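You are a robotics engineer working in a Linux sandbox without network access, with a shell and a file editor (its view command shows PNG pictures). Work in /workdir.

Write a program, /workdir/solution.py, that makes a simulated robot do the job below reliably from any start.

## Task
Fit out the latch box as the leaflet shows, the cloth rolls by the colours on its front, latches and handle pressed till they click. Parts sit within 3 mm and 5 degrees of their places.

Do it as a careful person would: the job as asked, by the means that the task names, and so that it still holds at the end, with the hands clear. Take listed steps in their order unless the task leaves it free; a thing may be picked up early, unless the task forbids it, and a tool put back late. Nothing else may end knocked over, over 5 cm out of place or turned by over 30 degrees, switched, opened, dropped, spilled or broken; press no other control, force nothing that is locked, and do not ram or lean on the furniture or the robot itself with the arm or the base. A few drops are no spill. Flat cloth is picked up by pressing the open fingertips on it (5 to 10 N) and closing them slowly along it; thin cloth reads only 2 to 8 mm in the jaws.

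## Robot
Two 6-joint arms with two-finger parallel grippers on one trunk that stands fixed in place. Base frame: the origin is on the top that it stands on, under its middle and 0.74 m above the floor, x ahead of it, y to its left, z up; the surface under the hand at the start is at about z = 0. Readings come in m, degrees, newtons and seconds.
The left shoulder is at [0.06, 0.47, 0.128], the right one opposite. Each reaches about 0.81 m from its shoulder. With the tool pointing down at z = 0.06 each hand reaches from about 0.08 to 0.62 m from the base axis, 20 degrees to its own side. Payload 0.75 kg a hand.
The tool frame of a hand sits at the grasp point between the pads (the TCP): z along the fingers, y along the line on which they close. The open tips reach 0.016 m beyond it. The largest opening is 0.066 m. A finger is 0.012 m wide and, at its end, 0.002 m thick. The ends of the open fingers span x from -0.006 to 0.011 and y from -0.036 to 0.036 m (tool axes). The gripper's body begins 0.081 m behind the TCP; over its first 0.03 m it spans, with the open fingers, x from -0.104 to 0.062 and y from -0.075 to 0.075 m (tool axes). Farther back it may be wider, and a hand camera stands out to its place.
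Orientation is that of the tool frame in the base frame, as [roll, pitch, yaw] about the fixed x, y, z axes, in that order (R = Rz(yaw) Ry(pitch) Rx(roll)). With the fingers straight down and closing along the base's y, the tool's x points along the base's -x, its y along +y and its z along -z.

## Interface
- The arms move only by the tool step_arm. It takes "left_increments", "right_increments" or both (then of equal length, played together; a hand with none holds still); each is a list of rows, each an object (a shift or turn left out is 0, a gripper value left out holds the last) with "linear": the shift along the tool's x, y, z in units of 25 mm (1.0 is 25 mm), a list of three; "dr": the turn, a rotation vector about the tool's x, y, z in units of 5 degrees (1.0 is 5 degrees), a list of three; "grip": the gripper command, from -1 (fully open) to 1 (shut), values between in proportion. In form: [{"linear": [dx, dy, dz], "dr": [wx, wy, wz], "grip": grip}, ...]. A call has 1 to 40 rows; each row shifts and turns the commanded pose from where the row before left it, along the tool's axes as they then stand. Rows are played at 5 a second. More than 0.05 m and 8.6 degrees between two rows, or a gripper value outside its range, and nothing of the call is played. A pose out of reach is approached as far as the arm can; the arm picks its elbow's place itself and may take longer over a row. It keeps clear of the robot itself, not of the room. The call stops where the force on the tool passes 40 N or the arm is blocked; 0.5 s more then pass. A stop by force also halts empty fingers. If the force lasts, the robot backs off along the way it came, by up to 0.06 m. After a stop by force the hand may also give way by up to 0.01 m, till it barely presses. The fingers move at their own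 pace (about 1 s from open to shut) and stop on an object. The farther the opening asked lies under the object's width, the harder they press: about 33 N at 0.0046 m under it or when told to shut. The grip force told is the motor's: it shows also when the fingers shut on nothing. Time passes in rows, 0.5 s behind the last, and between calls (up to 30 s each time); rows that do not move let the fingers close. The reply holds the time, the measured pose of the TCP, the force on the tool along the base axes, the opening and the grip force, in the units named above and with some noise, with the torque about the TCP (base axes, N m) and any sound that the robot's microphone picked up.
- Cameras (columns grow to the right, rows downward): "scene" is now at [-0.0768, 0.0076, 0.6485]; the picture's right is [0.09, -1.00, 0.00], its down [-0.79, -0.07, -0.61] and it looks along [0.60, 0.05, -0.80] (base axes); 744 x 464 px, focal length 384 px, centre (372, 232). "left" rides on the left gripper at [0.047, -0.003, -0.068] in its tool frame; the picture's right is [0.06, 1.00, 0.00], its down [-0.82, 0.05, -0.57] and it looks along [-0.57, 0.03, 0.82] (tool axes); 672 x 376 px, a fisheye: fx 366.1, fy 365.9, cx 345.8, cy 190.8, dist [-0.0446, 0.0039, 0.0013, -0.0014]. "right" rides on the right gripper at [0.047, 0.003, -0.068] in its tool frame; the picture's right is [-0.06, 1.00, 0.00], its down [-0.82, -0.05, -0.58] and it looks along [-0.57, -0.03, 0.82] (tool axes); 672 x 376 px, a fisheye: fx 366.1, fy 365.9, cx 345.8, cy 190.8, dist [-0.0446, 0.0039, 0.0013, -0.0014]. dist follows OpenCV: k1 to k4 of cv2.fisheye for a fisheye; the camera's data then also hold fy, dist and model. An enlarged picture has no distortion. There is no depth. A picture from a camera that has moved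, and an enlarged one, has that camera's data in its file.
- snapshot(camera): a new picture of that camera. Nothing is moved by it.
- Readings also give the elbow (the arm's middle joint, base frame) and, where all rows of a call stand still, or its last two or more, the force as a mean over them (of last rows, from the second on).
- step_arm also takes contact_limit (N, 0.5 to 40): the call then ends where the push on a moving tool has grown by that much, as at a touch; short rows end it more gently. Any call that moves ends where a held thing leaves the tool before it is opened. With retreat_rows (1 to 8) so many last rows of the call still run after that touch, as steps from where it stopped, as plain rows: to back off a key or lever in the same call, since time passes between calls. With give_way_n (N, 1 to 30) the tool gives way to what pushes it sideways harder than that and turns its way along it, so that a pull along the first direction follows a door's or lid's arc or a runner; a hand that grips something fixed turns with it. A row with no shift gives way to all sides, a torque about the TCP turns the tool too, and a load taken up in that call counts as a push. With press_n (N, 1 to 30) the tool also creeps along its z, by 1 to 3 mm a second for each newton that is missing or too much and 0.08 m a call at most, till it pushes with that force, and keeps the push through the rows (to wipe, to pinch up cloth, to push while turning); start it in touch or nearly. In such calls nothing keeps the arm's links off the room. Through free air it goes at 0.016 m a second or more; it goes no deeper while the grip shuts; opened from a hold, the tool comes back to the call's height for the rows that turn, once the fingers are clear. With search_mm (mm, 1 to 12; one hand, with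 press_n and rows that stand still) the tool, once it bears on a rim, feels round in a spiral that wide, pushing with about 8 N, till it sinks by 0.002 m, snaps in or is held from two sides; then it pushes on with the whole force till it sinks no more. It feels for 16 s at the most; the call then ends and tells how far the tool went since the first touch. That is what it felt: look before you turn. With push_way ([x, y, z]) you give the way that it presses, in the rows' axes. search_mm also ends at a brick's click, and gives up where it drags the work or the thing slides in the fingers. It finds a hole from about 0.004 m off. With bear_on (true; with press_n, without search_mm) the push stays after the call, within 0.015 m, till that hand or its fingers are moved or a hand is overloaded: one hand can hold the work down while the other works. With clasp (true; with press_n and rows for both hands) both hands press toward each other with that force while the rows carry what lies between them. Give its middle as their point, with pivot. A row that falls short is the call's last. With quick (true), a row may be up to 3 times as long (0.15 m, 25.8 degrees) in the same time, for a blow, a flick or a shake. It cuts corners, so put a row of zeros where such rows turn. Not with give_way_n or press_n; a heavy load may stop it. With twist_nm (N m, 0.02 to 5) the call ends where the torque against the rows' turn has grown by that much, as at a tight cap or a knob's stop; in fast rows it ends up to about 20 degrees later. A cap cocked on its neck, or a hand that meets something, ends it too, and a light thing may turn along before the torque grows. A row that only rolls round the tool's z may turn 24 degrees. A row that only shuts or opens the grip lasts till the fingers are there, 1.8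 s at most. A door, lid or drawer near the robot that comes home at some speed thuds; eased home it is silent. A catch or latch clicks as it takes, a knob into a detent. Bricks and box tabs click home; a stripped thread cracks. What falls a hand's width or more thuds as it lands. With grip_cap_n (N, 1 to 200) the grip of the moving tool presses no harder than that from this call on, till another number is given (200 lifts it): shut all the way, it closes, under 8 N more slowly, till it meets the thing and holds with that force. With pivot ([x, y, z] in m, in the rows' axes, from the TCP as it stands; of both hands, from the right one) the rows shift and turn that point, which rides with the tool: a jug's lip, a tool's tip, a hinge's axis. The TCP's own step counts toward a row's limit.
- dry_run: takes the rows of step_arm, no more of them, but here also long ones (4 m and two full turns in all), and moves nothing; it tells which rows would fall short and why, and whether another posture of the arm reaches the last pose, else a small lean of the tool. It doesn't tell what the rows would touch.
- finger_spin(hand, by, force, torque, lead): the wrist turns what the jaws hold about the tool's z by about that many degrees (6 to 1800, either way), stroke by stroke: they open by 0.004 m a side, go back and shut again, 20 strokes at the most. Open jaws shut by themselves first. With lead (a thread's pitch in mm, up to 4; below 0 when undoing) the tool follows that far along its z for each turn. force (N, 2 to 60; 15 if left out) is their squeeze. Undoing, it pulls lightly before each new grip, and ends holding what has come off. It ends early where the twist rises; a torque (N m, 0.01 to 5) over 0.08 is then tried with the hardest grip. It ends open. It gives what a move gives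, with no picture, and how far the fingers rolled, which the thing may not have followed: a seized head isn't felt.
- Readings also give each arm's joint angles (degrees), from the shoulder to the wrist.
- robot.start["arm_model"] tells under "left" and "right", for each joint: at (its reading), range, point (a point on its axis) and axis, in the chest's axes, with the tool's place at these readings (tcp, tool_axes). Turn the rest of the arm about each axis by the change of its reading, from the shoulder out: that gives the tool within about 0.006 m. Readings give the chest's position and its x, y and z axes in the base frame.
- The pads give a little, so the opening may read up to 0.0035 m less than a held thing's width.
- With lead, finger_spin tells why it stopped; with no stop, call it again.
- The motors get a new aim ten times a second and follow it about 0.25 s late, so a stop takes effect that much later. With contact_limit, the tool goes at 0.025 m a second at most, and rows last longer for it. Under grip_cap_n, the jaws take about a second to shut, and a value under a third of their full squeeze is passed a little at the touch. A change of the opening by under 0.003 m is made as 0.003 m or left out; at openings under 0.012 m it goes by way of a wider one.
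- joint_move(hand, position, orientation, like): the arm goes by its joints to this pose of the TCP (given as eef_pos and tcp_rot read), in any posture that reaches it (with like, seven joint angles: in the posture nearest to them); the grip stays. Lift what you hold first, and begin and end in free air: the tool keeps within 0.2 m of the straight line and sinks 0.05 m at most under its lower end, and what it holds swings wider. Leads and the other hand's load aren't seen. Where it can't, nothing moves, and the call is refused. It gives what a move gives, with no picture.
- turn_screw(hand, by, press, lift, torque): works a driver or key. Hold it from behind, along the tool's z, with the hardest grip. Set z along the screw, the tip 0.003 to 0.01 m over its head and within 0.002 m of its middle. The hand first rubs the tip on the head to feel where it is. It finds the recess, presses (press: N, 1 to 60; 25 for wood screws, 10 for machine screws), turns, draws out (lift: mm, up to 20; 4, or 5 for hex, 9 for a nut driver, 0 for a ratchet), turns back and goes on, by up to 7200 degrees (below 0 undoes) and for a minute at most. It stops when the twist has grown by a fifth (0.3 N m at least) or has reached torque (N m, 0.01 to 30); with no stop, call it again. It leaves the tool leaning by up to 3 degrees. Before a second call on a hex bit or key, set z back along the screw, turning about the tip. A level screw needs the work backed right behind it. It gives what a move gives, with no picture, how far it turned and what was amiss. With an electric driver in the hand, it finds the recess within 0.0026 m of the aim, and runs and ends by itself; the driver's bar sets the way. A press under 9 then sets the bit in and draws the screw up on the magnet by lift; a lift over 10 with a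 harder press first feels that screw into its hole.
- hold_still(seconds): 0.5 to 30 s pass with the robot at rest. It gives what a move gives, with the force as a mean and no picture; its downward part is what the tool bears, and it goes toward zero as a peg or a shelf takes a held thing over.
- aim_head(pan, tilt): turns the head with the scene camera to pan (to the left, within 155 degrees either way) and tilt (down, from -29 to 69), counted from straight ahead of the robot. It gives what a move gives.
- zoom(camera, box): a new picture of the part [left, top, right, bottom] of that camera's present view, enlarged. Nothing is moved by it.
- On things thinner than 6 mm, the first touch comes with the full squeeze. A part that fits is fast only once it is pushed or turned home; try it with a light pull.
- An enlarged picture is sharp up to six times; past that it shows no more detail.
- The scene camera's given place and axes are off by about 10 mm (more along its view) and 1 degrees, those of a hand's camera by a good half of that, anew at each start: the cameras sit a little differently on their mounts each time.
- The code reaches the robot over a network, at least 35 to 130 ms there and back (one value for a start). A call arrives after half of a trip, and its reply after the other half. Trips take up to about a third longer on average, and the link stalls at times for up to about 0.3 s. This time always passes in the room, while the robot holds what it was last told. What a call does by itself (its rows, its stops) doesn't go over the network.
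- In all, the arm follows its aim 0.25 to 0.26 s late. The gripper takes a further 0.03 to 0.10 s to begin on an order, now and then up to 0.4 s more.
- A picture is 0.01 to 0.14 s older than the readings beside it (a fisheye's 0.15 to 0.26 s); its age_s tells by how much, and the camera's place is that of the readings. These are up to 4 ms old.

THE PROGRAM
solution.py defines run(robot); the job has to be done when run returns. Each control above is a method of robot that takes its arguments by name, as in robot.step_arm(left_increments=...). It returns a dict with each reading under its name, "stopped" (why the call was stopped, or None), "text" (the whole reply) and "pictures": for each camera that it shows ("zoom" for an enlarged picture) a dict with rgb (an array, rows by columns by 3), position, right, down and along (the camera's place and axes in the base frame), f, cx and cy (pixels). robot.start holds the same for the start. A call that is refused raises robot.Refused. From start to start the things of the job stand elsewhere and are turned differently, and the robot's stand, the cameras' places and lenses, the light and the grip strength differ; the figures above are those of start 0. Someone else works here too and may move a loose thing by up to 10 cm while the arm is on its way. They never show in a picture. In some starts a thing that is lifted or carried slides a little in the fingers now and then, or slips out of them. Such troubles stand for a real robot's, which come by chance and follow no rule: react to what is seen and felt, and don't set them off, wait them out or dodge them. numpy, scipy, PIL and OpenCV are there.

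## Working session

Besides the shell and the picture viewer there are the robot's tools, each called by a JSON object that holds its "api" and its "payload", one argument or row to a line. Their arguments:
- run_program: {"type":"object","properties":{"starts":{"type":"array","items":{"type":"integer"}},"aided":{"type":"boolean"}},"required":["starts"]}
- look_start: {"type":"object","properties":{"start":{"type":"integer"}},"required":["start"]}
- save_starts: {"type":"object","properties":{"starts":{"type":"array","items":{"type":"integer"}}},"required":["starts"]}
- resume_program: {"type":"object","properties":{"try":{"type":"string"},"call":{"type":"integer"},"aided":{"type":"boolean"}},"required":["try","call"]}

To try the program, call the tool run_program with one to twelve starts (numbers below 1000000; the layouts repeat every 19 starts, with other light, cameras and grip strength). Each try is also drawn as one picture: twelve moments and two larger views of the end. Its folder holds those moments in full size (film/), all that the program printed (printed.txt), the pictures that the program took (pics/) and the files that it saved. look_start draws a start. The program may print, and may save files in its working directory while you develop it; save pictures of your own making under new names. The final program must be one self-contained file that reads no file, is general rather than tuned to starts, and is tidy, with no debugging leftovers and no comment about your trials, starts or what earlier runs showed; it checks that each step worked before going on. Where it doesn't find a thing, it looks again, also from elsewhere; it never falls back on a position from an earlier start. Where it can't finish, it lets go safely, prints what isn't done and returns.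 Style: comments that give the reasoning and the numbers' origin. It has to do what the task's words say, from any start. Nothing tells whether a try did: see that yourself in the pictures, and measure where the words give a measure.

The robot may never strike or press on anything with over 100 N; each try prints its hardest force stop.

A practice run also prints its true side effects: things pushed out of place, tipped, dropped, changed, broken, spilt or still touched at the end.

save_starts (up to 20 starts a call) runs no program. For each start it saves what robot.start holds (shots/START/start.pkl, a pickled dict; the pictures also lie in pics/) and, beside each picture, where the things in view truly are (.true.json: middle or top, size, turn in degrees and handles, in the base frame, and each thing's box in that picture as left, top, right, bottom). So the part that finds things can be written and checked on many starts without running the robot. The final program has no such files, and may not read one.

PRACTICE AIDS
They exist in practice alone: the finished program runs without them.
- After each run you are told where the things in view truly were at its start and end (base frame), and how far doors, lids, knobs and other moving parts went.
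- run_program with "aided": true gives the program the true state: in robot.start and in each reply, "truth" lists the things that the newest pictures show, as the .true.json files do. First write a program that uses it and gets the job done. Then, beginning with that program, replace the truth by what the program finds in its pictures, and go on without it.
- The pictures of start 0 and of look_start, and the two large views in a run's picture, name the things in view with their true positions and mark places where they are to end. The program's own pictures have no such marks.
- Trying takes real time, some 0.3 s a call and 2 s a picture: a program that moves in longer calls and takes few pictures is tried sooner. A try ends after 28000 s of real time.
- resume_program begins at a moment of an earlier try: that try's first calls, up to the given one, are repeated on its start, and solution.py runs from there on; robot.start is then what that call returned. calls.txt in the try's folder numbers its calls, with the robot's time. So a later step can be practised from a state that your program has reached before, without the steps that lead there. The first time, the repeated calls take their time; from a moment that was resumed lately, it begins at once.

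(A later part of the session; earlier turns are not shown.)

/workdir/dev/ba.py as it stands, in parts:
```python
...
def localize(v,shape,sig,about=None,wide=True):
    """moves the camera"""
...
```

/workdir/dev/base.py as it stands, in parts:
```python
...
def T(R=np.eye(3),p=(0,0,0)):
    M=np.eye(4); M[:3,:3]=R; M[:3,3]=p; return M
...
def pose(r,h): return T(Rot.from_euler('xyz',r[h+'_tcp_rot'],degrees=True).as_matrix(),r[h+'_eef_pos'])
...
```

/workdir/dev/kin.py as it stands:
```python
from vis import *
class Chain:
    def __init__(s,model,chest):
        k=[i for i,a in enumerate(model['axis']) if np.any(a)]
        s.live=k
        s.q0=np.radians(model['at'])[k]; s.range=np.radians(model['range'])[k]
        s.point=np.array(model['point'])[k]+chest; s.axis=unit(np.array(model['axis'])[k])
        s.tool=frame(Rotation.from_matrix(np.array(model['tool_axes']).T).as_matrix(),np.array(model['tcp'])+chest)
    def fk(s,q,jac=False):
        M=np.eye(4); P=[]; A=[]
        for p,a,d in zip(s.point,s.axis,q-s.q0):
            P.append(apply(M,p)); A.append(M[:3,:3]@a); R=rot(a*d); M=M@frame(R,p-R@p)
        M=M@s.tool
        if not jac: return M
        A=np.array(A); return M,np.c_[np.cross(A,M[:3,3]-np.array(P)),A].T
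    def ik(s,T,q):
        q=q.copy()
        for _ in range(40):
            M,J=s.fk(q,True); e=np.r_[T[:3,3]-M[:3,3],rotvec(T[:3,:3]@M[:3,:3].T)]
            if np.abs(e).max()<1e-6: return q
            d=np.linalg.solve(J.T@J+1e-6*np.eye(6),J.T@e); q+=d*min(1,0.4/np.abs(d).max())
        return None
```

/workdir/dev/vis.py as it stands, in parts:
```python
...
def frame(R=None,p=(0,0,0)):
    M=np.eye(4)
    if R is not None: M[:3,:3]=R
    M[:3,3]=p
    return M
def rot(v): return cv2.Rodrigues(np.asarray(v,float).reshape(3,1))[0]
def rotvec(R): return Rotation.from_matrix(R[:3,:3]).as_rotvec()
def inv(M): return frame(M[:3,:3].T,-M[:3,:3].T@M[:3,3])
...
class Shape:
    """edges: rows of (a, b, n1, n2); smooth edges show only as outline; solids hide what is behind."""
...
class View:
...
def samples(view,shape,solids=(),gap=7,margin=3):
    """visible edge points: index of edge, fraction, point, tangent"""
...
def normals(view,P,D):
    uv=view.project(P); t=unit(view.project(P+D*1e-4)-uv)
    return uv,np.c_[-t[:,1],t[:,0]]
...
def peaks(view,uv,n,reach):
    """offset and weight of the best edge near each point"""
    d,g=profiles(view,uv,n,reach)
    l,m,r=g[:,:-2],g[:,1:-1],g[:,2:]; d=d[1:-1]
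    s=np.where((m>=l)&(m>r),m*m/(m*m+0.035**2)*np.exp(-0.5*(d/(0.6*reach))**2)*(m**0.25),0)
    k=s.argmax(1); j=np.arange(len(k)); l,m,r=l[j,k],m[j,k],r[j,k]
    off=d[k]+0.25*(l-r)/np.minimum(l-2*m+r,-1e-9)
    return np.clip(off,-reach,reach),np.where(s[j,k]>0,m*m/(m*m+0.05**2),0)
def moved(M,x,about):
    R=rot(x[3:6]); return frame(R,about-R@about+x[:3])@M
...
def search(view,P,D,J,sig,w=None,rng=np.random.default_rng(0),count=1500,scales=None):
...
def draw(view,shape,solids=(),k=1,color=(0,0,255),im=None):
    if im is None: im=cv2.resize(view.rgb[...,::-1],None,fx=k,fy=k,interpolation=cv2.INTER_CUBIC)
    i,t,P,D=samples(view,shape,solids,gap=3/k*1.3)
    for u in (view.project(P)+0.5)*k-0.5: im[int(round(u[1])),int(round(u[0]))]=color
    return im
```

View /tmp/a.png

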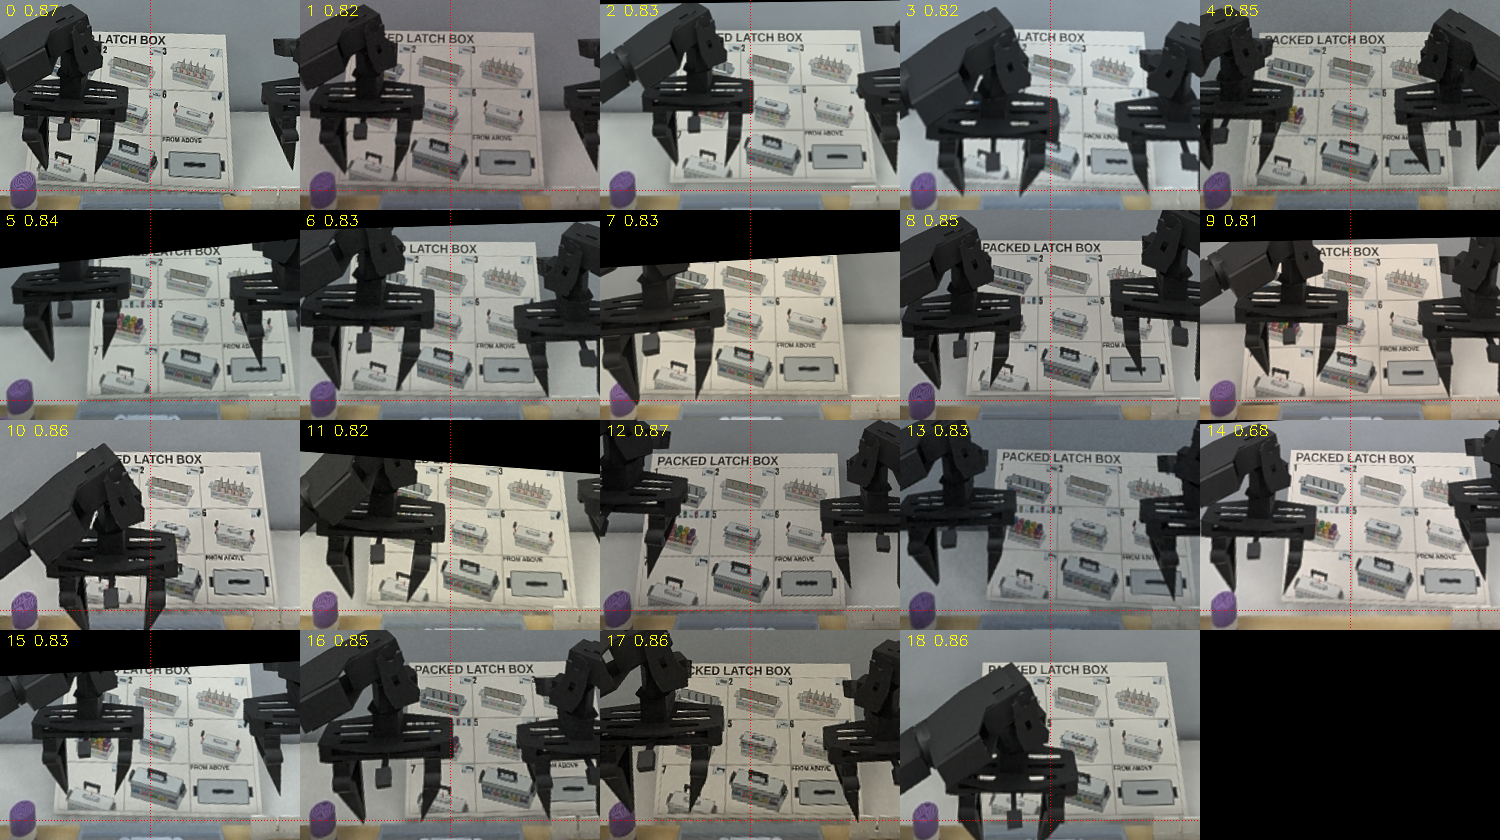

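```bash
cd /workdir; cat > dev/fba.py <<'EOF'
import os; os.environ['OPENBLAS_NUM_THREADS']='1'
from ba import *
from base import pose
F=dict(ax=7.3,ay=.4,az=16,bx=-2.2,by=.4,bz=15.7,fx=-17.2,fy=2.7,ox=14,oy=12,cx=1,cy=2.2,cz=-1.7,dx=-12.5,dy=5.5)
def fingers(F,op):
    A=(F['ax'],F['ay'],F['az']); B=(F['bx'],F['by'],F['bz']); Fa=(F['fx'],F['fy'],-45); O=(F['ox'],F['oy'],-12)
    e=[]
    for sg in(-1,1):
        for a,b in((A,B),(B,Fa),(A,O)):
            a,b=[np.array([p[0],sg*(p[1]+op*500),p[2]])*1e-3 for p in(a,b)]
            e.append([a,b,[.5,0,-.8],[.5,0,-.8]])
    return Shape(e)
groups=[]
for s in(0,4,10,14):
    for h in('right','left'):
        V=[]
        for gq in(-1,-0.3,0.4):
            p=pickle.load(open(f'runs/006_start{s}/g{h}{gq}.pkl','rb')); v=View(p)
            v.pose=inv(pose(p['read'],h))@v.given; v.nom=v.pose.copy(); v.op=p['read'][h+'_opening']; V.append(v)
        groups.append((s,h,V))
for s,h,V in groups:
    v=V[0]; sh=fingers(F,v.op); sig=np.r_[[.006]*3,[.012]*3]
    for k in(1,.6,.3):
        i,t,P,D=samples(v,sh); ab=v.pose[:3,3].copy()
        x,sc=search(v,P,D,-jac(v,P,ab),sig*k); v.pose=moved(v.pose,x,ab)
    print(s,h,localize(v,sh,sig,v.pose[:3,3].copy(),False),(v.pose-v.nom)[:3,3]*1e3,[u.op for u in V])
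    for u in V: u.pose=v.pose.copy()
keys=['ax','ay','az','bx','by','bz','fx','fy','ox','oy']; F0=dict(F)
for reach in(14,10,8,6,4,3,2,2,2):
    N=len(keys)+6*len(groups); H=np.zeros((N,N)); b=np.zeros(N); inl=[]
    for gi,(s,h,V) in enumerate(groups):
        for v in V:
            sh=fingers(F,v.op); i,t,P,D=samples(v,sh,gap=4); uv,n=normals(v,P,D); off,w=peaks(v,uv,n,reach)
            J=np.einsum('ni,nij->nj',n,jac(v,P,v.pose[:3,3]))
            dE=np.array([(fingers({**F,k:F[k]+.01},v.op).edges-sh.edges)[:,:2]/.01 for k in keys])
            dP=dE[:,i,0]*(1-t[:,None])+dE[:,i,1]*t[:,None]
            A=np.c_[np.einsum('knj,nj->nk',dP,J[:,:3]),-J]; ww=w/(1+(off/(reach/2.5))**2)*.3
            ix=np.r_[np.arange(len(keys)),len(keys)+6*gi+np.arange(6)]
            H[np.ix_(ix,ix)]+=A.T@(A*ww[:,None]); b[ix]+=A.T@(ww*off); inl.append(((np.abs(off)<.8)&(w>.3)).mean())
        ix=len(keys)+6*gi+np.arange(6); pr=1/np.r_[[.005]*3,[.01]*3]**2
        H[ix,ix]+=pr; b[ix]-=pr*np.r_[(v.pose-v.nom)[:3,3],rotvec(v.pose@inv(v.nom))]
    for j,k in enumerate(keys):
        pr=1/(0.02 if k in('az','ax') else 5)**2; H[j,j]+=pr; b[j]+=pr*(F0[k]-F[k])
    x=np.linalg.solve(H,b)
    for k,d in zip(keys,x): F[k]+=d
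    for gi,(s,h,V) in enumerate(groups):
        for v in V: v.pose=moved(v.pose,x[len(keys)+6*gi:][:6],v.pose[:3,3].copy())
    print(reach,np.mean(inl))
print({k:round(float(F[k]),2) for k in keys})
for s,h,V in groups: v=V[0]; print(s,h,(v.pose-v.nom)[:3,3]*1e3,np.degrees(rotvec(v.pose@inv(v.nom))))
pickle.dump({(s,h):V[0].pose for s,h,V in groups},open('dev/mounts.pkl','wb'))
mos('/tmp/a.png',[draw(v,fingers(F,v.op)) for s,h,V in groups[:6] for v in V[::2]],4,.6)
EOF
cd /workdir; python dev/fba.py
```

```text
0 right (125, 0.856) [-6.6727 -2.6269 -2.4109] [0.0657, 0.0431, 0.0201]
0 left (128, 0.7890625) [-3.8986 -6.0034  0.1426] [0.066, 0.0431, 0.0201]
4 right (99, 0.8383838383838383) [ 12.5092  -6.0483 -16.2966] [0.066, 0.0429, 0.02]
4 left (95, 0.8105263157894737) [  2.7526   0.4639 -16.2855] [0.066, 0.0429, 0.02]
10 right (101, 0.8217821782178217) [  5.449   -2.2968 -11.2648] [0.0659, 0.0429, 0.02]
10 left (111, 0.8558558558558559) [-0.2178 -2.8465 -6.8486] [0.0659, 0.0429, 0.02]
14 right (129, 0.813953488372093) [ 5.8355 -0.6786  2.684 ] [0.0659, 0.0429, 0.0198]
14 left (107, 0.8317757009345794) [ 3.3452  5.9018 -8.7409] [0.0659, 0.0429, 0.0198]
14 0.46551492675908207
10 0.815426831476906
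8 0.9784882078324983
6 0.979769764195828
4 0.9796707742011722
3 0.9811162757474253
2 0.9812086093021296
2 0.9814603030007021
2 0.9816277121721049
{'ax': 7.3, 'ay': 0.08, 'az': 16.0, 'bx': -2.94, 'by': -0.1, 'bz': 15.43, 'fx': -24.9, 'fy': 6.11, 'ox': 12.54, 'oy': 13.84}
0 right [-8.2745 -2.5332 -1.2501] [0.2649 0.4284 0.0666]
0 left [-5.4123 -8.1059  2.0676] [-0.0247  0.0347 -0.0678]
4 right [ 13.2283  -7.1724 -13.5289] [ 0.4369 -0.2272  0.1779]
4 left [  2.6037  -0.9838 -13.8446] [ 0.0164 -0.2497 -0.5696]
10 right [ 5.5541 -2.5108 -9.0416] [-0.3095 -0.2498  0.1621]
10 left [-1.0193 -4.069  -5.2277] [-0.1383 -0.1989 -0.8374]
14 right [ 5.4485 -0.2124  4.7102] [-0.0262  0.2627  0.6037]
14 left [ 3.0258  6.634  -6.7517] [-0.0181 -0.1757 -0.0903]
```

```bash
cd /workdir; cat > /tmp/m.py <<'EOF'
import sys; sys.path[:0]=['/workdir/dev','/workdir/tools']
from ba import *
from base import pose
M=pickle.load(open('dev/mounts.pkl','rb'))
for (s,h),P in M.items():
    p=pickle.load(open(f'runs/006_start{s}/g{h}-1.pkl','rb')); N=inv(pose(p['read'],h))@View(p).given
    print(s,h,'true',P[:3,3]*1e3,np.degrees(Rotation.from_matrix(P[:3,:3]).as_euler('zyx')),'given',N[:3,3]*1e3,np.degrees(Rotation.from_matrix(N[:3,:3]).as_euler('zyx')),p['f'])
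for s in range(19):
    st=pickle.load(open(f'shots/{s}/start.pkl','rb'))
    print(s,[((inv(pose(st,h))@View(st['pictures'][h]).given)[:3,3]*1e3).round(1) for h in('left','right')],st['pictures']['left']['f'],st['pictures']['right']['f'],st['left_eef_pos'],st['right_eef_pos'])
EOF
python /tmp/m.py
```

```text
0 right true [ 38.5945  -0.2037 -69.2963] [ 94.1496 -34.5656   2.6179] given [ 46.869    2.3295 -68.0463] [ 94.0911 -34.9964   2.3196] 343.7
0 left true [ 41.4128 -11.0522 -66.1068] [ 85.6523 -34.927   -2.5062] given [ 46.8251  -2.9463 -68.1744] [ 85.7331 -34.9645  -2.4352] 343.7
4 right true [ 57.8329  -4.6324 -77.6192] [ 94.3921 -35.1125   2.7853] given [ 44.6046   2.54   -64.0903] [ 94.163  -34.8933   2.217 ] 343.7
4 left true [ 49.4772  -4.1782 -81.7925] [ 85.0035 -35.1149  -2.9775] given [ 46.8735  -3.1944 -67.948 ] [ 85.7128 -34.8931  -2.5869] 343.7
10 right true [ 52.2314  -0.1814 -77.1937] [ 94.447  -35.302    2.3399] given [ 46.6773   2.3294 -68.1521] [ 94.2359 -35.0592   2.5277] 343.7
10 left true [ 46.0767  -6.2949 -73.2876] [ 84.894  -35.2322  -2.9839] given [ 47.096   -2.2258 -68.0599] [ 85.9282 -35.0718  -2.25  ] 343.7
14 right true [ 52.1898   2.4584 -63.2963] [ 94.7617 -34.8205   2.6514] given [ 46.7414   2.6708 -68.0065] [ 94.0395 -35.1089   2.2637] 343.7
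14 left true [ 50.0463   4.2071 -74.8311] [ 85.5879 -35.2713  -2.5713] given [ 47.0204  -2.4269 -68.0794] [ 85.7077 -35.0997  -2.4841] 343.7
0 [array([ 46.7,  -2.7, -68.3]), array([ 47.1,   2.3, -68. ])] 366.1 366.1 [0.3394, 0.1027, 0.2431] [0.3481, -0.2323, 0.2437]
1 [array([ 47. ,  -2.7, -68.1]), array([ 46.7,   2.5, -67.9])] 366.1 366.1 [0.339, 0.1032, 0.2424] [0.343, -0.2395, 0.2445]
2 [array([ 46.9,  -2.9, -68.2]), array([ 47.4,   2.6, -68. ])] 366.1 366.1 [0.349, 0.0648, 0.2417] [0.2869, -0.2077, 0.2927]
3 [array([ 47.3,  -2.6, -68.2]), array([ 46.7,   3.1, -67.8])] 366.1 366.1 [0.2812, 0.0709, 0.2741] [0.3148, -0.1622, 0.2438]
4 [array([ 47. ,  -2.9, -68.2]), array([ 44.8,   2.4, -64.1])] 366.1 366.1 [0.3461, 0.2355, 0.2434] [0.3476, -0.0678, 0.2417]
5 [array([ 46.7,  -2.8, -68.1]), array([ 47.1,   2.5, -68.1])] 366.1 366.1 [0.3304, 0.1287, 0.2728] [0.3194, -0.1538, 0.2751]
6 [array([ 47.1,  -2.4, -68.2]), array([ 46.7,   2.9, -68.2])] 366.1 366.1 [0.2759, 0.0897, 0.29] [0.3147, -0.1625, 0.2436]
7 [array([ 47.3,  -3.1, -68.1]), array([ 47.3,   3.1, -68.2])] 366.1 366.1 [0.2744, 0.0952, 0.2769] [0.3972, -0.4694, 0.278]
8 [array([ 46.5,  -2.9, -68.1]), array([ 47. ,   2.3, -68. ])] 366.1 366.1 [0.3376, 0.1084, 0.2431] [0.3171, -0.1581, 0.2826]
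9 [array([ 47. ,  -2.9, -68. ]), array([ 47.4,   2.7, -68. ])] 366.1 366.1 [0.3456, 0.0781, 0.2425] [0.3138, -0.1648, 0.2436]
10 [array([ 47.1,  -2.4, -67.9]), array([ 46.5,   2.8, -68.1])] 366.1 366.1 [0.2906, 0.0085, 0.2446] [0.383, -0.3926, 0.2444]
11 [array([ 47.1,  -2.9, -68. ]), array([ 47. ,   3.2, -68.2])] 366.1 366.1 [0.2881, 0.0384, 0.2797] [0.312, -0.2791, 0.2963]
12 [array([ 47.2,  -2.6, -68.4]), array([ 47.3,   2.2, -68.1])] 366.1 366.1 [0.281, 0.2166, 0.3206] [0.3424, -0.0923, 0.2429]
13 [array([ 46.8,  -2.8, -67.9]), array([ 46.8,   2.4, -68. ])] 366.1 366.1 [0.3355, 0.1138, 0.2652] [0.3034, -0.1833, 0.2761]
14 [array([ 46.9,  -2.5, -68. ]), array([ 46.6,   2.6, -68.2])] 366.1 366.1 [0.3337, 0.1195, 0.2432] [0.2976, -0.1926, 0.3005]
15 [array([ 46.8,  -3. , -68. ]), array([ 47.6,   2.6, -67.9])] 366.1 366.1 [0.3462, 0.0755, 0.2419] [0.2968, -0.194, 0.2887]
16 [array([ 47. ,  -3. , -68.2]), array([ 47.7,   2.9, -67.9])] 366.1 366.1 [0.2819, 0.0715, 0.278] [0.3149, -0.163, 0.2437]
17 [array([ 47. ,  -2.9, -68.2]), array([ 47.2,   2.3, -68.1])] 366.1 366.1 [0.2737, 0.0974, 0.2922] [0.3086, -0.1743, 0.2436]
18 [array([ 47.1,  -2.8, -68. ]), array([ 47.1,   2.4, -68.1])] 366.1 366.1 [0.2897, 0.0226, 0.2421] [0.287, -0.3049, 0.3399]
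```

View /tmp/a.png

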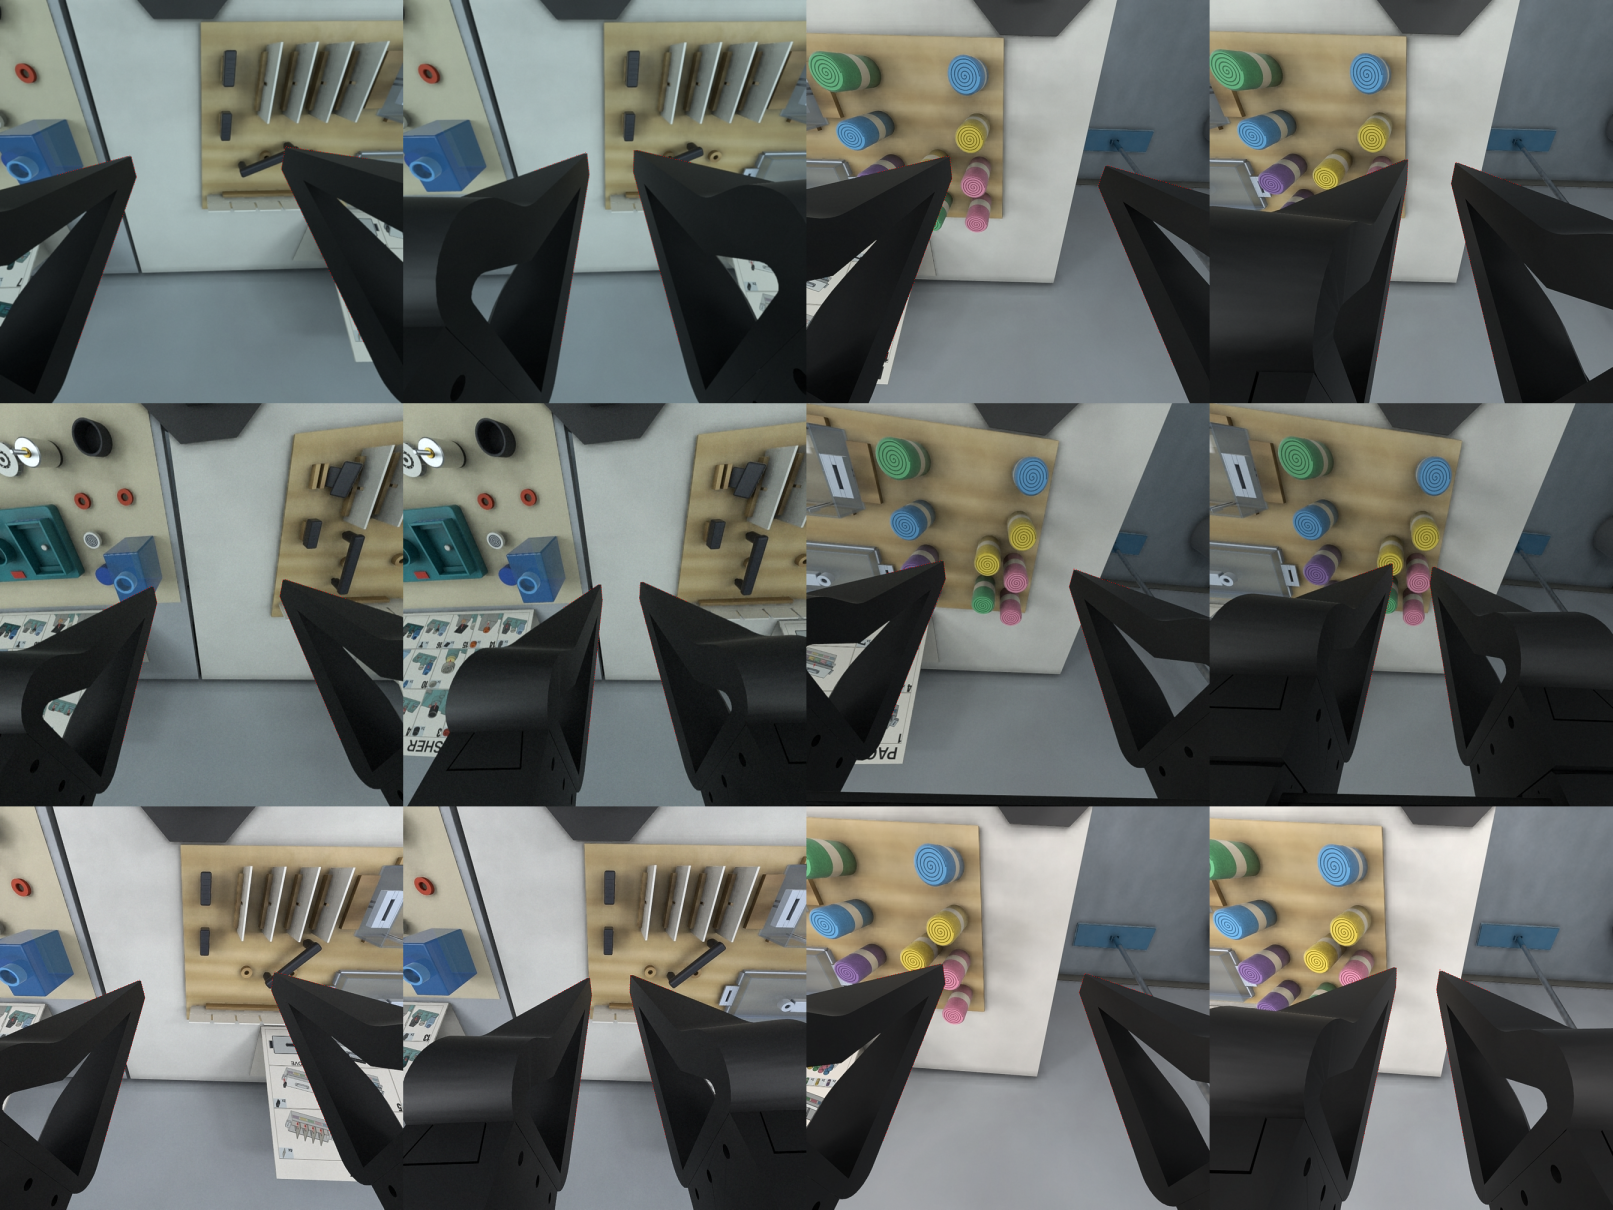

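```bash
cd /workdir; cat > /tmp/k.py <<'EOF'
import os; os.environ['OPENBLAS_NUM_THREADS']='1'
import sys; sys.path[:0]=['/workdir/dev','/workdir/tools']
from ba import *
from base import pose
from kin import Chain
from scipy.optimize import least_squares
M=pickle.load(open('dev/mounts.pkl','rb')); R=pickle.load(open('dev/loc2.pkl','rb'))
for s in R:
  log,am,_=pickle.load(open(f'runs/006_start{s}/log.pkl','rb'))
  for h in('right','left'):
    C=Chain(am[h],np.array([0,0,.128])); L=[l for l in log if l[0]==h]
    # direction of each joint along the path
    hist={}; prev=None; play=np.zeros(6); 
    for _,cmd,r in L:
        q=np.radians(r[h+'_joint angles'])[C.live]; q=C.ik(pose(r,h),q)
        if prev is not None:
            A,B=C.fk(prev),C.fk(q); qq=prev; w=rotvec(B@inv(A))
            for t in np.linspace(0,1,9)[1:]:
                n=C.ik(frame(rot(w*t)@A[:3,:3],A[:3,3]*(1-t)+B[:3,3]*t),qq)
                if n is None: continue
                play=np.clip(play+(n-qq)/np.radians(.25),-1,1); qq=n
        prev=q; hist[r['clock']]=(q,play.copy(),C.ik(cmd,q))
    D=[(hist[r[2]['clock']],r[4]@inv(M[s,h])) for r in R[s] if r[1]==h and r[-1]>.68 and r[-2]>150]
    def grav(q):
        T,J=C.fk(q,True); c=T[:3,2]*-.11
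        return (J[:3]+np.cross(J[3:].T,c).T)[2]
    Gv=[grav(d[0][0]) for d in D]
    def res(x,use):
        o=[]
        for ((q,pl,qc),T),g in zip(D,Gv):
            qq=q+x[3:9]
            if 'g' in use: qq=qq+x[9:15]*g*3
            if 'b' in use: qq=qq+x[15:21]*pl
            P,J=C.fk(qq,True); P[:3,3]+=x[:3]; P=P@frame(rot(x[24:27]),x[21:24])
            o.append(np.r_[(T-P)[:3,3]*1e3,np.degrees(rotvec(T@inv(P)))*4])
        return np.r_[np.ravel(o),x[:3]/.005,x[3:21]/.05,x[21:24]/.002,x[24:]/.01]
    print(s,h,len(D))
    for use in('','g','b','gb'):
        f=least_squares(res,np.zeros(27),args=(use,),loss='soft_l1',x_scale=.01); e=f.fun[:6*len(D)].reshape(-1,6)
        print('  %2s'%use,(np.sqrt((e**2).mean(0))/[1,1,1,4,4,4]).round(2),end='')
        if use=='gb': print('\n    base',f.x[:3]*1e3,'off',np.degrees(f.x[3:9]),'\n    g',np.degrees(f.x[9:15]),'b',np.degrees(f.x[15:21]),'tool',f.x[21:24]*1e3,np.degrees(f.x[24:]))
EOF
python /tmp/k.py
```

```text
0 right 30
     [0.83 1.66 0.73 0.24 0.18 0.28]   g [0.84 1.65 0.72 0.24 0.18 0.28]   b [0.71 1.21 0.71 0.17 0.15 0.22]  gb [0.7  1.19 0.69 0.17 0.15 0.21]
    base [-0.0508 -1.0752  1.0622] off [-0.2208 -0.8307  0.1413  1.249  -1.1766 -2.9594] 
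    g [ 0.     -0.0903 -0.8083  0.5492  0.9254 -0.0011] b [-0.145  -0.1594 -0.1332 -0.1249 -0.1062 -0.1457] tool [0.9707 0.3263 0.7227] [-0.0121  0.238  -0.0833]
0 left 31
     [0.64 0.93 0.59 0.09 0.13 0.2 ]   g [0.66 0.9  0.58 0.08 0.12 0.2 ]   b [0.48 0.83 0.47 0.1  0.1  0.14]  gb [0.49 0.81 0.46 0.09 0.1  0.14]
    base [6.319  0.6736 0.4727] off [ 0.0321  0.2121 -0.3637 -0.1746  1.6713 -2.5786] 
    g [-0.      0.2329 -0.4615 -0.2301 -0.3617 -0.0046] b [-0.0761 -0.0629 -0.0471 -0.0719 -0.0588 -0.1598] tool [ 1.2104 -0.0777  0.4145] [0.2214 0.1313 0.0771]
4 right 31
     [1.02 1.79 0.94 0.21 0.26 0.28]   g [0.96 1.83 0.87 0.18 0.24 0.29]   b [0.7  1.53 0.82 0.17 0.19 0.18]  gb [0.64 1.51 0.67 0.15 0.17 0.19]
    base [ 3.1979  5.1295 -2.0712] off [ 1.3731  0.0811 -1.9022 -4.6482  1.3308  1.4623] 
    g [-0.     -0.1219 -1.9983  0.6009 -0.4192 -0.0107] b [-0.1578 -0.1106 -0.1768 -0.1833 -0.1299 -0.2328] tool [ 1.3623 -0.3163  0.486 ] [0.0129 0.1626 0.0525]
4 left 29
     [0.41 0.67 0.73 0.14 0.15 0.13]   g [0.43 0.61 0.66 0.15 0.13 0.13]   b [0.39 0.48 0.63 0.13 0.13 0.09]  gb [0.41 0.44 0.56 0.14 0.12 0.09]
    base [-0.7376 -4.63   -0.7455] off [ 0.9023 -0.4283 -0.0612 -3.138  -0.2206  2.1917] 
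    g [ 0.     -0.3417 -0.5084 -0.4114  1.2208 -0.0005] b [-0.0641 -0.0651 -0.0759 -0.07   -0.0538 -0.0653] tool [ 1.1947  0.1965 -0.4694] [ 0.0446  0.01   -0.0701]
10 right 32
     [2.07 3.13 1.69 0.4  0.34 0.59]   g [2.08 3.13 1.69 0.39 0.31 0.59]   b [1.67 2.31 1.48 0.31 0.24 0.43]  gb [1.68 2.32 1.46 0.3  0.22 0.43]
    base [-0.6242  1.9014 -2.8525] off [ 0.3248  0.5179 -1.1046 -2.1178  1.5325 -4.9138] 
    g [ 0.      0.007  -0.2095 -2.3717 -0.5032 -0.0042] b [-0.2806 -0.2964 -0.2513 -0.2086 -0.2099 -0.5469] tool [ 1.7889 -0.897   0.3389] [-0.0616  0.2375 -0.1   ]
10 left 31
     [1.15 1.31 0.67 0.18 0.23 0.31]   g [1.22 1.29 0.62 0.16 0.22 0.31]   b [1.06 1.01 0.69 0.18 0.19 0.22]  gb [1.1  1.   0.66 0.18 0.18 0.22]
    base [-7.0492  1.6548 -1.4315] off [-0.4952  0.691  -0.2335  1.659  -1.5055 -1.5204] 
    g [ 0.      0.2207  0.4996 -1.3832 -0.4104  0.    ] b [-0.0934 -0.0685 -0.0867 -0.1424 -0.0226 -0.2817] tool [ 0.6462 -0.5914 -0.7539] [ 0.0755 -0.0523  0.0539]
14 right 29
     [0.65 1.12 0.41 0.1  0.15 0.16]   g [0.66 1.1  0.41 0.1  0.14 0.16]   b [0.51 0.8  0.46 0.1  0.13 0.13]  gb [0.52 0.78 0.44 0.1  0.12 0.13]
    base [ 3.5148 -1.6523  0.2829] off [-0.2478  0.1405 -0.41    0.8207  1.0604 -0.4489] 
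    g [-0.      0.1821 -0.3472 -0.2385  0.1309  0.004 ] b [-0.0872 -0.0627 -0.0742 -0.1239 -0.0432 -0.1443] tool [1.1957 0.365  0.4906] [-0.2019  0.2282 -0.0178]
14 left 29
     [0.2  0.2  0.21 0.06 0.08 0.04]   g [0.2  0.21 0.21 0.05 0.08 0.04]   b [0.18 0.2  0.2  0.05 0.08 0.04]  gb [0.18 0.2  0.2  0.05 0.07 0.04]
    base [8.2332 0.9099 0.3706] off [-0.1055  0.1388  0.0897  0.5157  2.3044  0.1517] 
    g [-0.      0.0959  0.0505  0.2868  0.0869 -0.0008] b [-0.0162 -0.0134 -0.0042 -0.0207 -0.0248 -0.0027] tool [ 1.5021  0.2242 -0.0216] [ 0.1289  0.1034 -0.0063]
```

```bash
cd /workdir; cat > /tmp/k2.py <<'EOF'
exec(open('/tmp/k.py').read().split("for s in R:")[0])
for s,h in((10,'right'),(4,'right')):
    log,am,_=pickle.load(open(f'runs/006_start{s}/log.pkl','rb'))
    C=Chain(am[h],np.array([0,0,.128])); L=[l for l in log if l[0]==h]
    hist={}; prev=None
    for _,cmd,r in L:
        q=np.radians(r[h+'_joint angles'])[C.live]; q=C.ik(pose(r,h),q)
        hist[r['clock']]=(q,q-(q if prev is None else prev),C.ik(cmd,q)); prev=q
    base={10:[-.6,1.9,-2.8],4:[3.2,5.1,-2]}[s]; out=[]
    for r in R[s]:
        if r[1]==h and r[-1]>.68 and r[-2]>150:
            q,dq,qc=hist[r[2]['clock']]; T=r[4]@inv(M[s,h])@frame(None,[-.0012,0,0]); T[:3,3]-=np.array(base)*1e-3
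            out.append((r[0][-7:-4],q,dq,C.ik(T,q)-q,qc-q))
    m=np.mean([o[3] for o in out],0)
    np.set_printoptions(formatter={'float':'{:6.2f}'.format})
    for n,q,dq,e,lag in out: print(n,np.degrees(q).round().astype(int),np.degrees(dq),np.degrees(e-m))
EOF
python /tmp/k2.py
```

```text
h00 [ 38 -13 118 -16  49  46] [ 46.49  14.37  21.28 -15.82 -61.41  54.83] [ -0.77  -0.97  -0.05   1.36   0.92  -1.43]
h01 [ 68  10  90 -13  60  28] [ 30.00  23.17 -28.06   2.81  11.04 -18.64] [ -0.47  -1.13   1.55  -0.37  -0.73   0.88]
h02 [ 50 -20 115   4  72 -45] [-17.82 -30.46  24.26  17.20  11.71 -72.96] [  0.80   0.84  -0.33  -0.42  -0.81   1.95]
h03 [ 60 -12 118 -20  52  53] [  9.62   8.45   3.56 -24.04 -19.48  98.79] [ -0.49  -0.59   0.40   1.15  -0.31  -2.05]
h04 [ 53 -12 106  -7  92 -19] [ -6.49   0.06 -11.91  12.19  40.04 -72.33] [ -0.27   0.08   0.09   0.13  -0.73   0.73]
h05 [ 53 -11 105  -8  93 -20] [ -0.06   0.43  -0.75  -0.71   0.27  -1.24] [ -0.08   0.03   0.11   0.06   0.05   0.06]
h06 [ 54 -11 106  -8  93 -18] [  1.33  -0.05   0.60  -0.22   0.09   1.82] [ -0.59   0.12  -0.39  -0.14   0.02  -0.58]
h07 [ 53 -11 106  -8  91 -19] [ -1.41  -0.00   0.06   0.28  -1.37  -0.15] [  0.33   0.12  -0.05  -0.25   0.49   0.11]
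h08 [ 54 -12 106  -7  91 -18] [  0.51  -0.40   0.25   1.33  -0.04   0.08] [ -0.18   0.31  -0.02  -0.34   0.00  -0.02]
h09 [ 55 -13 108  -9  91 -18] [  1.40  -1.54   1.10  -2.36  -0.02  -0.05] [ -0.31   0.44  -0.29   0.48   0.02   0.01]
h10 [ 53 -12 106  -8  93 -20] [ -2.11   1.18  -1.82   0.93   1.70  -1.94] [  0.63  -0.49   0.57  -0.52  -0.32   0.53]
h11 [ 52 -11 106  -7  92 -19] [ -0.44   1.35   0.19   1.13  -0.60   1.26] [ -0.02  -0.24  -0.29  -0.39   0.52  -0.42]
h12 [ 54 -11 108  -9  92 -18] [  1.43  -0.49   2.24  -1.51  -0.29   0.74] [ -0.40   0.47  -0.51   0.20   0.20   0.02]
h13 [ 40   0  99   9  70 -21] [-13.33  11.28  -8.73  17.59 -22.34  -2.49] [  0.66  -0.74   0.42  -1.14   1.25   0.33]
h14 [ 64  -5 109 -31  54  56] [ 24.03  -4.97   9.61 -39.55 -15.72  77.01] [ -0.37  -0.27   0.38   0.76  -0.69  -0.64]
h15 [ 63  18  71   2  74 -30] [ -1.87  22.90 -37.63  32.10  19.89 -85.65] [  0.10  -0.56   0.84  -0.38  -0.41   0.95]
h16 [ 60 -17 114   1  70  19] [ -1.57 -36.44  43.29  -1.82  -4.82  50.59] [ -0.20   1.10  -0.82   0.28  -0.33  -1.62]
h17 [ 49 -31 134  -7  56  15] [-11.28 -13.69  20.03  -8.26 -13.56  -3.83] [  0.28   0.95  -1.22   1.23   0.81  -0.53]
h18 [55 25 67  8 87 62] [  6.54  55.33 -67.17  14.68  31.30  47.40] [  0.09  -1.48   2.22  -0.42  -1.24  -0.60]
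h19 [55 25 66  9 89 60] [ -0.68   0.49  -1.18   0.86   1.59  -2.21] [  0.42  -0.22   0.57  -0.14  -0.82   0.98]
h20 [55 25 68  9 86 60] [  0.35   0.11   2.34  -0.04  -3.21   0.14] [ -0.10   0.00  -0.64   0.12   0.70   0.12]
h21 [56 25 68  8 87 64] [  0.50   0.04   0.15  -1.01   0.93   3.80] [ -0.02  -0.08   0.09   0.26  -0.48  -0.38]
h22 [56 24 69  7 86 65] [  0.40  -1.14   1.04  -0.07  -0.99   0.48] [ -0.06   0.59  -0.51   0.07   0.45   0.19]
h23 [55 26 65  8 88 63] [ -1.11   2.00  -3.92   0.82   2.35  -1.72] [  0.42  -0.78   0.79  -0.10  -0.44   0.57]
h24 [55 26 67  8 88 62] [ -0.04   0.11   1.61  -0.65  -0.07  -1.33] [  0.10  -0.01  -0.63   0.18   0.12   0.63]
h25 [56 26 68  8 87 62] [  1.25  -0.27   0.87   0.19  -0.96  -0.04] [ -0.39   0.04  -0.10  -0.03   0.22   0.23]
h26 [55 26 66 10 88 64] [ -1.13   0.02  -2.05   2.37   0.81   2.18] [  0.51  -0.12   0.67  -0.57  -0.27  -0.36]
h27 [ 54  36  49  -6 100 -41] [ -1.02   9.64 -17.15 -16.58  12.58 -104.59] [  0.18   0.65  -1.44  -0.21   0.99   0.50]
h28 [ 56 -14 118  -5  76   7] [  2.33 -49.15  69.81   1.46 -24.57  47.81] [ -0.41   1.47  -1.46   0.01   0.16  -1.31]
h29 [ 69  -2 102  -6  73  31] [ 12.27  11.68 -16.17  -0.70  -2.35  24.15] [ -0.66  -0.88   1.08   0.35   0.09  -1.00]
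h30 [ 52 -31 133   8  50 -14] [-16.90 -29.18  30.57  13.54 -23.16 -45.00] [  1.15   1.29  -0.98  -1.22   0.47   1.98]
h31 [ 36 -15 120  13  65 -39] [-15.64  16.21 -12.42   5.15  14.66 -25.46] [  0.08   0.07  -0.04   0.01   0.10   0.20]
h01 [ 67  29  62 -20  90  73] [ 12.23  -6.16  15.78 -23.91  -4.35   6.07] [ -0.34   0.06  -0.23   0.55  -0.16   0.05]
h02 [66 36 41 -7 94 19] [ -1.29   7.18 -21.36  12.79   4.46 -53.61] [  0.07  -0.34   0.75  -0.16  -0.34   0.27]
h03 [ 56  -5 105   4  68  18] [ -9.83 -40.82  64.56  10.80 -26.17  -1.19] [  0.30   0.80  -1.05  -0.29   0.41   0.23]
h04 [ 74   0 103 -30  76  96] [ 17.40   5.18  -2.63 -34.29   8.31  78.62] [ -0.34  -0.23   0.06   0.49  -0.50  -1.00]
h05 [ 74   0 103 -30  77  97] [  0.18   0.19  -0.15   0.20   0.38   1.10] [ -0.07   0.01  -0.06  -0.05  -0.10  -0.25]
h06 [ 73   1 102 -29  78  93] [ -1.15   0.39  -1.09   1.55   1.20  -4.82] [  0.08  -0.18   0.18  -0.12  -0.33   0.17]
h07 [ 73   1 104 -32  75  96] [  0.54   0.04   2.05  -3.26  -2.98   3.36] [ -0.18   0.02  -0.50   0.55   0.42  -0.57]
h08 [ 75   2 102 -32  77  99] [  1.64   1.51  -1.29  -0.24   1.93   2.94] [ -0.16  -0.07  -0.03  -0.01  -0.09  -0.24]
h09 [ 74   1 102 -31  77  98] [ -0.68  -0.93  -0.32   0.90  -0.05  -0.46] [  0.06   0.25  -0.03  -0.03  -0.09  -0.05]
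h10 [ 73   1 103 -29  76  94] [ -0.99  -0.30   1.25   1.94  -1.03  -4.56] [  0.08   0.02  -0.22  -0.20   0.05   0.29]
h11 [ 73   1 103 -32  76  97] [ -0.10  -0.06  -0.17  -2.33   0.69   2.69] [ -0.08   0.04  -0.09   0.15  -0.10  -0.24]
h12 [ 75   1 103 -31  77  96] [  1.75  -0.01  -0.19   0.34   0.16  -0.30] [ -0.25   0.05  -0.06  -0.01  -0.08   0.06]
h13 [ 69  31  54 -16  95  72] [ -5.89  29.79 -48.42  15.27  18.33 -24.18] [  0.18  -1.15   1.90  -0.37  -0.94   0.55]
h14 [ 49  -1 106 -20  58  49] [-20.37 -32.00  51.55  -3.97 -37.29 -22.82] [  0.65   0.68  -1.17   0.04   1.07   0.28]
h15 [ 68  -8 116  -8  44   3] [ 19.82  -6.68  10.14  11.74 -13.17 -46.38] [ -0.08   0.12  -0.20  -0.21   0.35   0.21]
h16 [ 55 -10 111   0  84 -41] [-12.73  -1.59  -5.85   7.71  39.73 -42.93] [  0.33   0.19  -0.18  -0.18  -0.36   0.76]
h17 [59  0 93  7 86 41] [  3.54   9.76 -18.29   7.07   1.72  82.61] [  0.01   0.04  -0.10  -0.03   0.19  -0.24]
h18 [ 78  19  71 -13  74  32] [ 19.26  19.75 -22.18 -20.36 -11.71  -9.56] [ -0.32  -0.28   0.32   0.52   0.29   0.02]
h19 [ 80  21  67 -16  76  34] [  1.49   2.05  -3.20  -2.41   1.53   2.37] [ -0.25  -0.22   0.44   0.37  -0.27  -0.38]
h20 [ 80  21  68 -16  76  35] [  0.60   0.12   0.79  -0.32   0.54   0.51] [ -0.20   0.11  -0.53   0.20   0.06  -0.31]
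h21 [ 78  21  69 -13  75  28] [ -1.94  -0.02   0.86   2.59  -1.65  -6.41] [  0.06   0.14  -0.17  -0.02   0.33   0.25]
h22 [ 78  21  69 -14  75  31] [ -0.73  -0.00  -0.46  -0.11   0.65   2.25] [  0.16   0.10   0.14   0.04   0.01  -0.22]
h23 [ 80  20  71 -15  74  31] [  1.92  -1.32   2.50  -1.75  -1.62   0.42] [ -0.27   0.56  -0.47   0.24   0.40  -0.18]
h24 [ 79  20  71 -14  74  31] [ -0.66  -0.10   0.11   1.00  -0.05   0.37] [  0.21   0.10   0.02  -0.35   0.04  -0.24]
h25 [ 79  21  69 -13  75  30] [ -0.21   0.60  -2.49   1.49   1.50  -1.15] [ -0.02  -0.06   0.14  -0.07   0.04  -0.04]
h26 [ 78  21  71 -12  73  30] [ -0.94   0.33   1.75   0.95  -1.94   0.29] [  0.09   0.18  -0.34  -0.04   0.33  -0.10]
h27 [40  9 89 -5 89 41] [-37.82 -11.92  18.44   7.20  15.39  10.55] [  0.31  -0.02  -0.18  -0.13  -0.03   0.14]
h28 [ 70  37  47   1 104  53] [ 29.88  27.61 -41.88   5.45  15.34  11.89] [ -0.45  -0.99   1.70   0.00  -0.67   0.04]
h29 [ 54  16  76   6  63 -15] [-15.87 -20.64  28.90   4.78 -40.84 -68.11] [  0.41   0.24  -0.19  -0.69   0.33   0.62]
h30 [ 45  -7 108  -8  79  63] [ -8.82 -23.41  31.73 -13.11  16.10  77.72] [  0.16   0.16  -0.37  -0.14  -0.14  -0.29]
h31 [70 15 77  0 88 17] [ 24.82  22.77 -31.13   7.26   8.59 -45.14] [ -0.18  -0.34   0.50  -0.06  -0.10   0.40]
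```

```bash
cd /workdir; cat > /tmp/k3.py <<'EOF'
exec(open('/tmp/k.py').read().split("for s in R:")[0])
np.set_printoptions(formatter={'float':'{:7.2f}'.format})
for s in(0,4,10,14):
  log,am,_=pickle.load(open(f'runs/006_start{s}/log.pkl','rb'))
  for h in('right','left'):
    C=Chain(am[h],np.array([0,0,.128])); L=[l for l in log if l[0]==h]; lag=[];tau=[];Q=[]
    for _,cmd,r in L:
        q=np.radians(r[h+'_joint angles'])[C.live]; q=C.ik(pose(r,h),q); T,J=C.fk(q,True)
        lag.append(C.ik(cmd,q)-q); tau.append(-J.T@np.r_[r[h+'_force'],r[h+'_moment']]); Q.append(q)
    lag,tau,Q=np.array(lag),np.array(tau),np.array(Q)
    i=[k for k in range(1,len(L)) if np.abs(Q[k]-Q[k-1]).max()<.1]
    dl,dt=lag[i]-lag[np.array(i)-1],tau[i]-tau[np.array(i)-1]
    print(s,h,'K',(dl*dt).sum(0)/(dl*dl).sum(0),'r',np.array([np.corrcoef(dl[:,j],dt[:,j])[0,1] for j in range(6)]))
    print('     tau sd',tau.std(0),'mean',tau.mean(0))
    if s==0 and h=='right':
        for k in range(len(L)):
            if k and np.allclose(L[k][1],L[k-1][1]) or (k+1<len(L) and np.allclose(L[k][1],L[k+1][1])): print(L[k][2]['clock'],np.degrees(lag[k]),tau[k])
print({k:(np.round(v,4).tolist() if k!='names' else v) for k,v in am['left'].items() if not isinstance(v,str)})
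EOF
python /tmp/k3.py
```

```text
0 right K [  82.00  -50.30  464.77  -15.08 -158.88    4.14] r [   0.53   -0.59    0.96   -0.19   -0.40    0.54]
     tau sd [   0.56    1.20    4.44    0.27    2.53    0.03] mean [  -0.02   -0.72   -0.69    0.06   -0.09    0.00]
59.2 [   0.17    0.35   -0.79   -0.05    0.39    0.28] [  -0.67   -2.03   -5.42    0.44   -2.47    0.04]
61.8 [   0.13    0.37   -0.52    0.01    0.25    0.18] [  -0.36   -1.22   -4.08    0.32   -1.94    0.02]
64.4 [   0.13    0.31   -0.36   -0.00    0.13    0.25] [  -0.23   -0.62   -2.34    0.14   -1.14    0.00]
67.0 [   0.12    0.22   -0.21    0.00    0.08    0.23] [   0.14   -0.05   -1.46    0.22   -0.83   -0.01]
69.6 [   0.07    0.23   -0.20    0.10    0.11    0.15] [  -0.32    0.02   -1.24   -0.04   -0.76    0.02]
72.2 [   0.07    0.23   -0.18    0.10    0.10    0.15] [  -0.05   -0.51   -1.19    0.07   -0.46   -0.01]
0 left K [ 185.31  -29.91  508.34    5.38 -207.58   -4.60] r [   0.64   -0.31    0.91    0.10   -0.56   -0.56]
     tau sd [   0.78    1.12    3.86    0.32    2.34    0.04] mean [  -0.05   -0.70   -0.44   -0.07   -0.08    0.00]
4 right K [  83.95  -47.29  403.46    5.52 -203.24   -2.27] r [   0.26   -0.53    0.93    0.07   -0.64   -0.26]
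     tau sd [   0.75    1.20    3.88    0.30    2.44    0.05] mean [  -0.05   -0.64   -0.37   -0.03   -0.04   -0.00]
4 left K [  97.83  -29.53  437.49  -16.89 -238.29    1.17] r [   0.52   -0.27    0.96   -0.23   -0.60    0.14]
     tau sd [   0.71    1.18    4.29    0.36    2.24    0.04] mean [  -0.07   -0.52    0.02    0.01    0.31   -0.01]
10 right K [ 101.82 -121.37  508.30    6.00 -360.39    4.84] r [   0.62   -0.79    0.96    0.11   -0.77    0.70]
     tau sd [   0.42    1.84    4.97    0.23    2.95    0.04] mean [  -0.02   -0.28    0.33    0.01    0.37   -0.00]
10 left K [ 160.54 -141.88  382.94  -32.92 -311.04    7.21] r [   0.43   -0.82    0.84   -0.36   -0.61    0.69]
     tau sd [   0.86    2.15    5.09    0.29    3.78    0.05] mean [  -0.01   -1.17   -0.77   -0.01   -0.26   -0.00]
14 right K [  77.22  -91.29  491.84    2.28 -327.64    0.48] r [   0.68   -0.56    0.96    0.07   -0.65    0.08]
     tau sd [   0.62    1.84    5.15    0.19    3.18    0.04] mean [  -0.05   -1.00   -1.23    0.01   -0.52   -0.00]
14 left K [ 101.73 -106.33  491.43   -3.73 -437.20    5.28] r [   0.73   -0.65    0.87   -0.07   -0.72    0.66]
     tau sd [   0.57    2.35    5.44    0.22    4.14    0.03] mean [   0.08   -1.06   -0.79   -0.05   -0.30    0.00]Traceback (most recent call last):
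  File "/tmp/k3.py", line 18, in <module>
    print({k:(np.round(v,4).tolist() if k!='names' else v) for k,v in am['left'].items() if not isinstance(v,str)})
              ~~~~~~~~^^^^^
    return _wrapfunc(a, 'round', decimals=decimals, out=out)
    return _wrapit(obj, method, *args, **kwds)
    result = getattr(arr, method)(*args, **kwds)
numpy._core._exceptions._UFuncOutputCastingError: Cannot cast ufunc 'multiply' output from dtype('float64') to dtype('bool') with casting rule 'same_kind'
```

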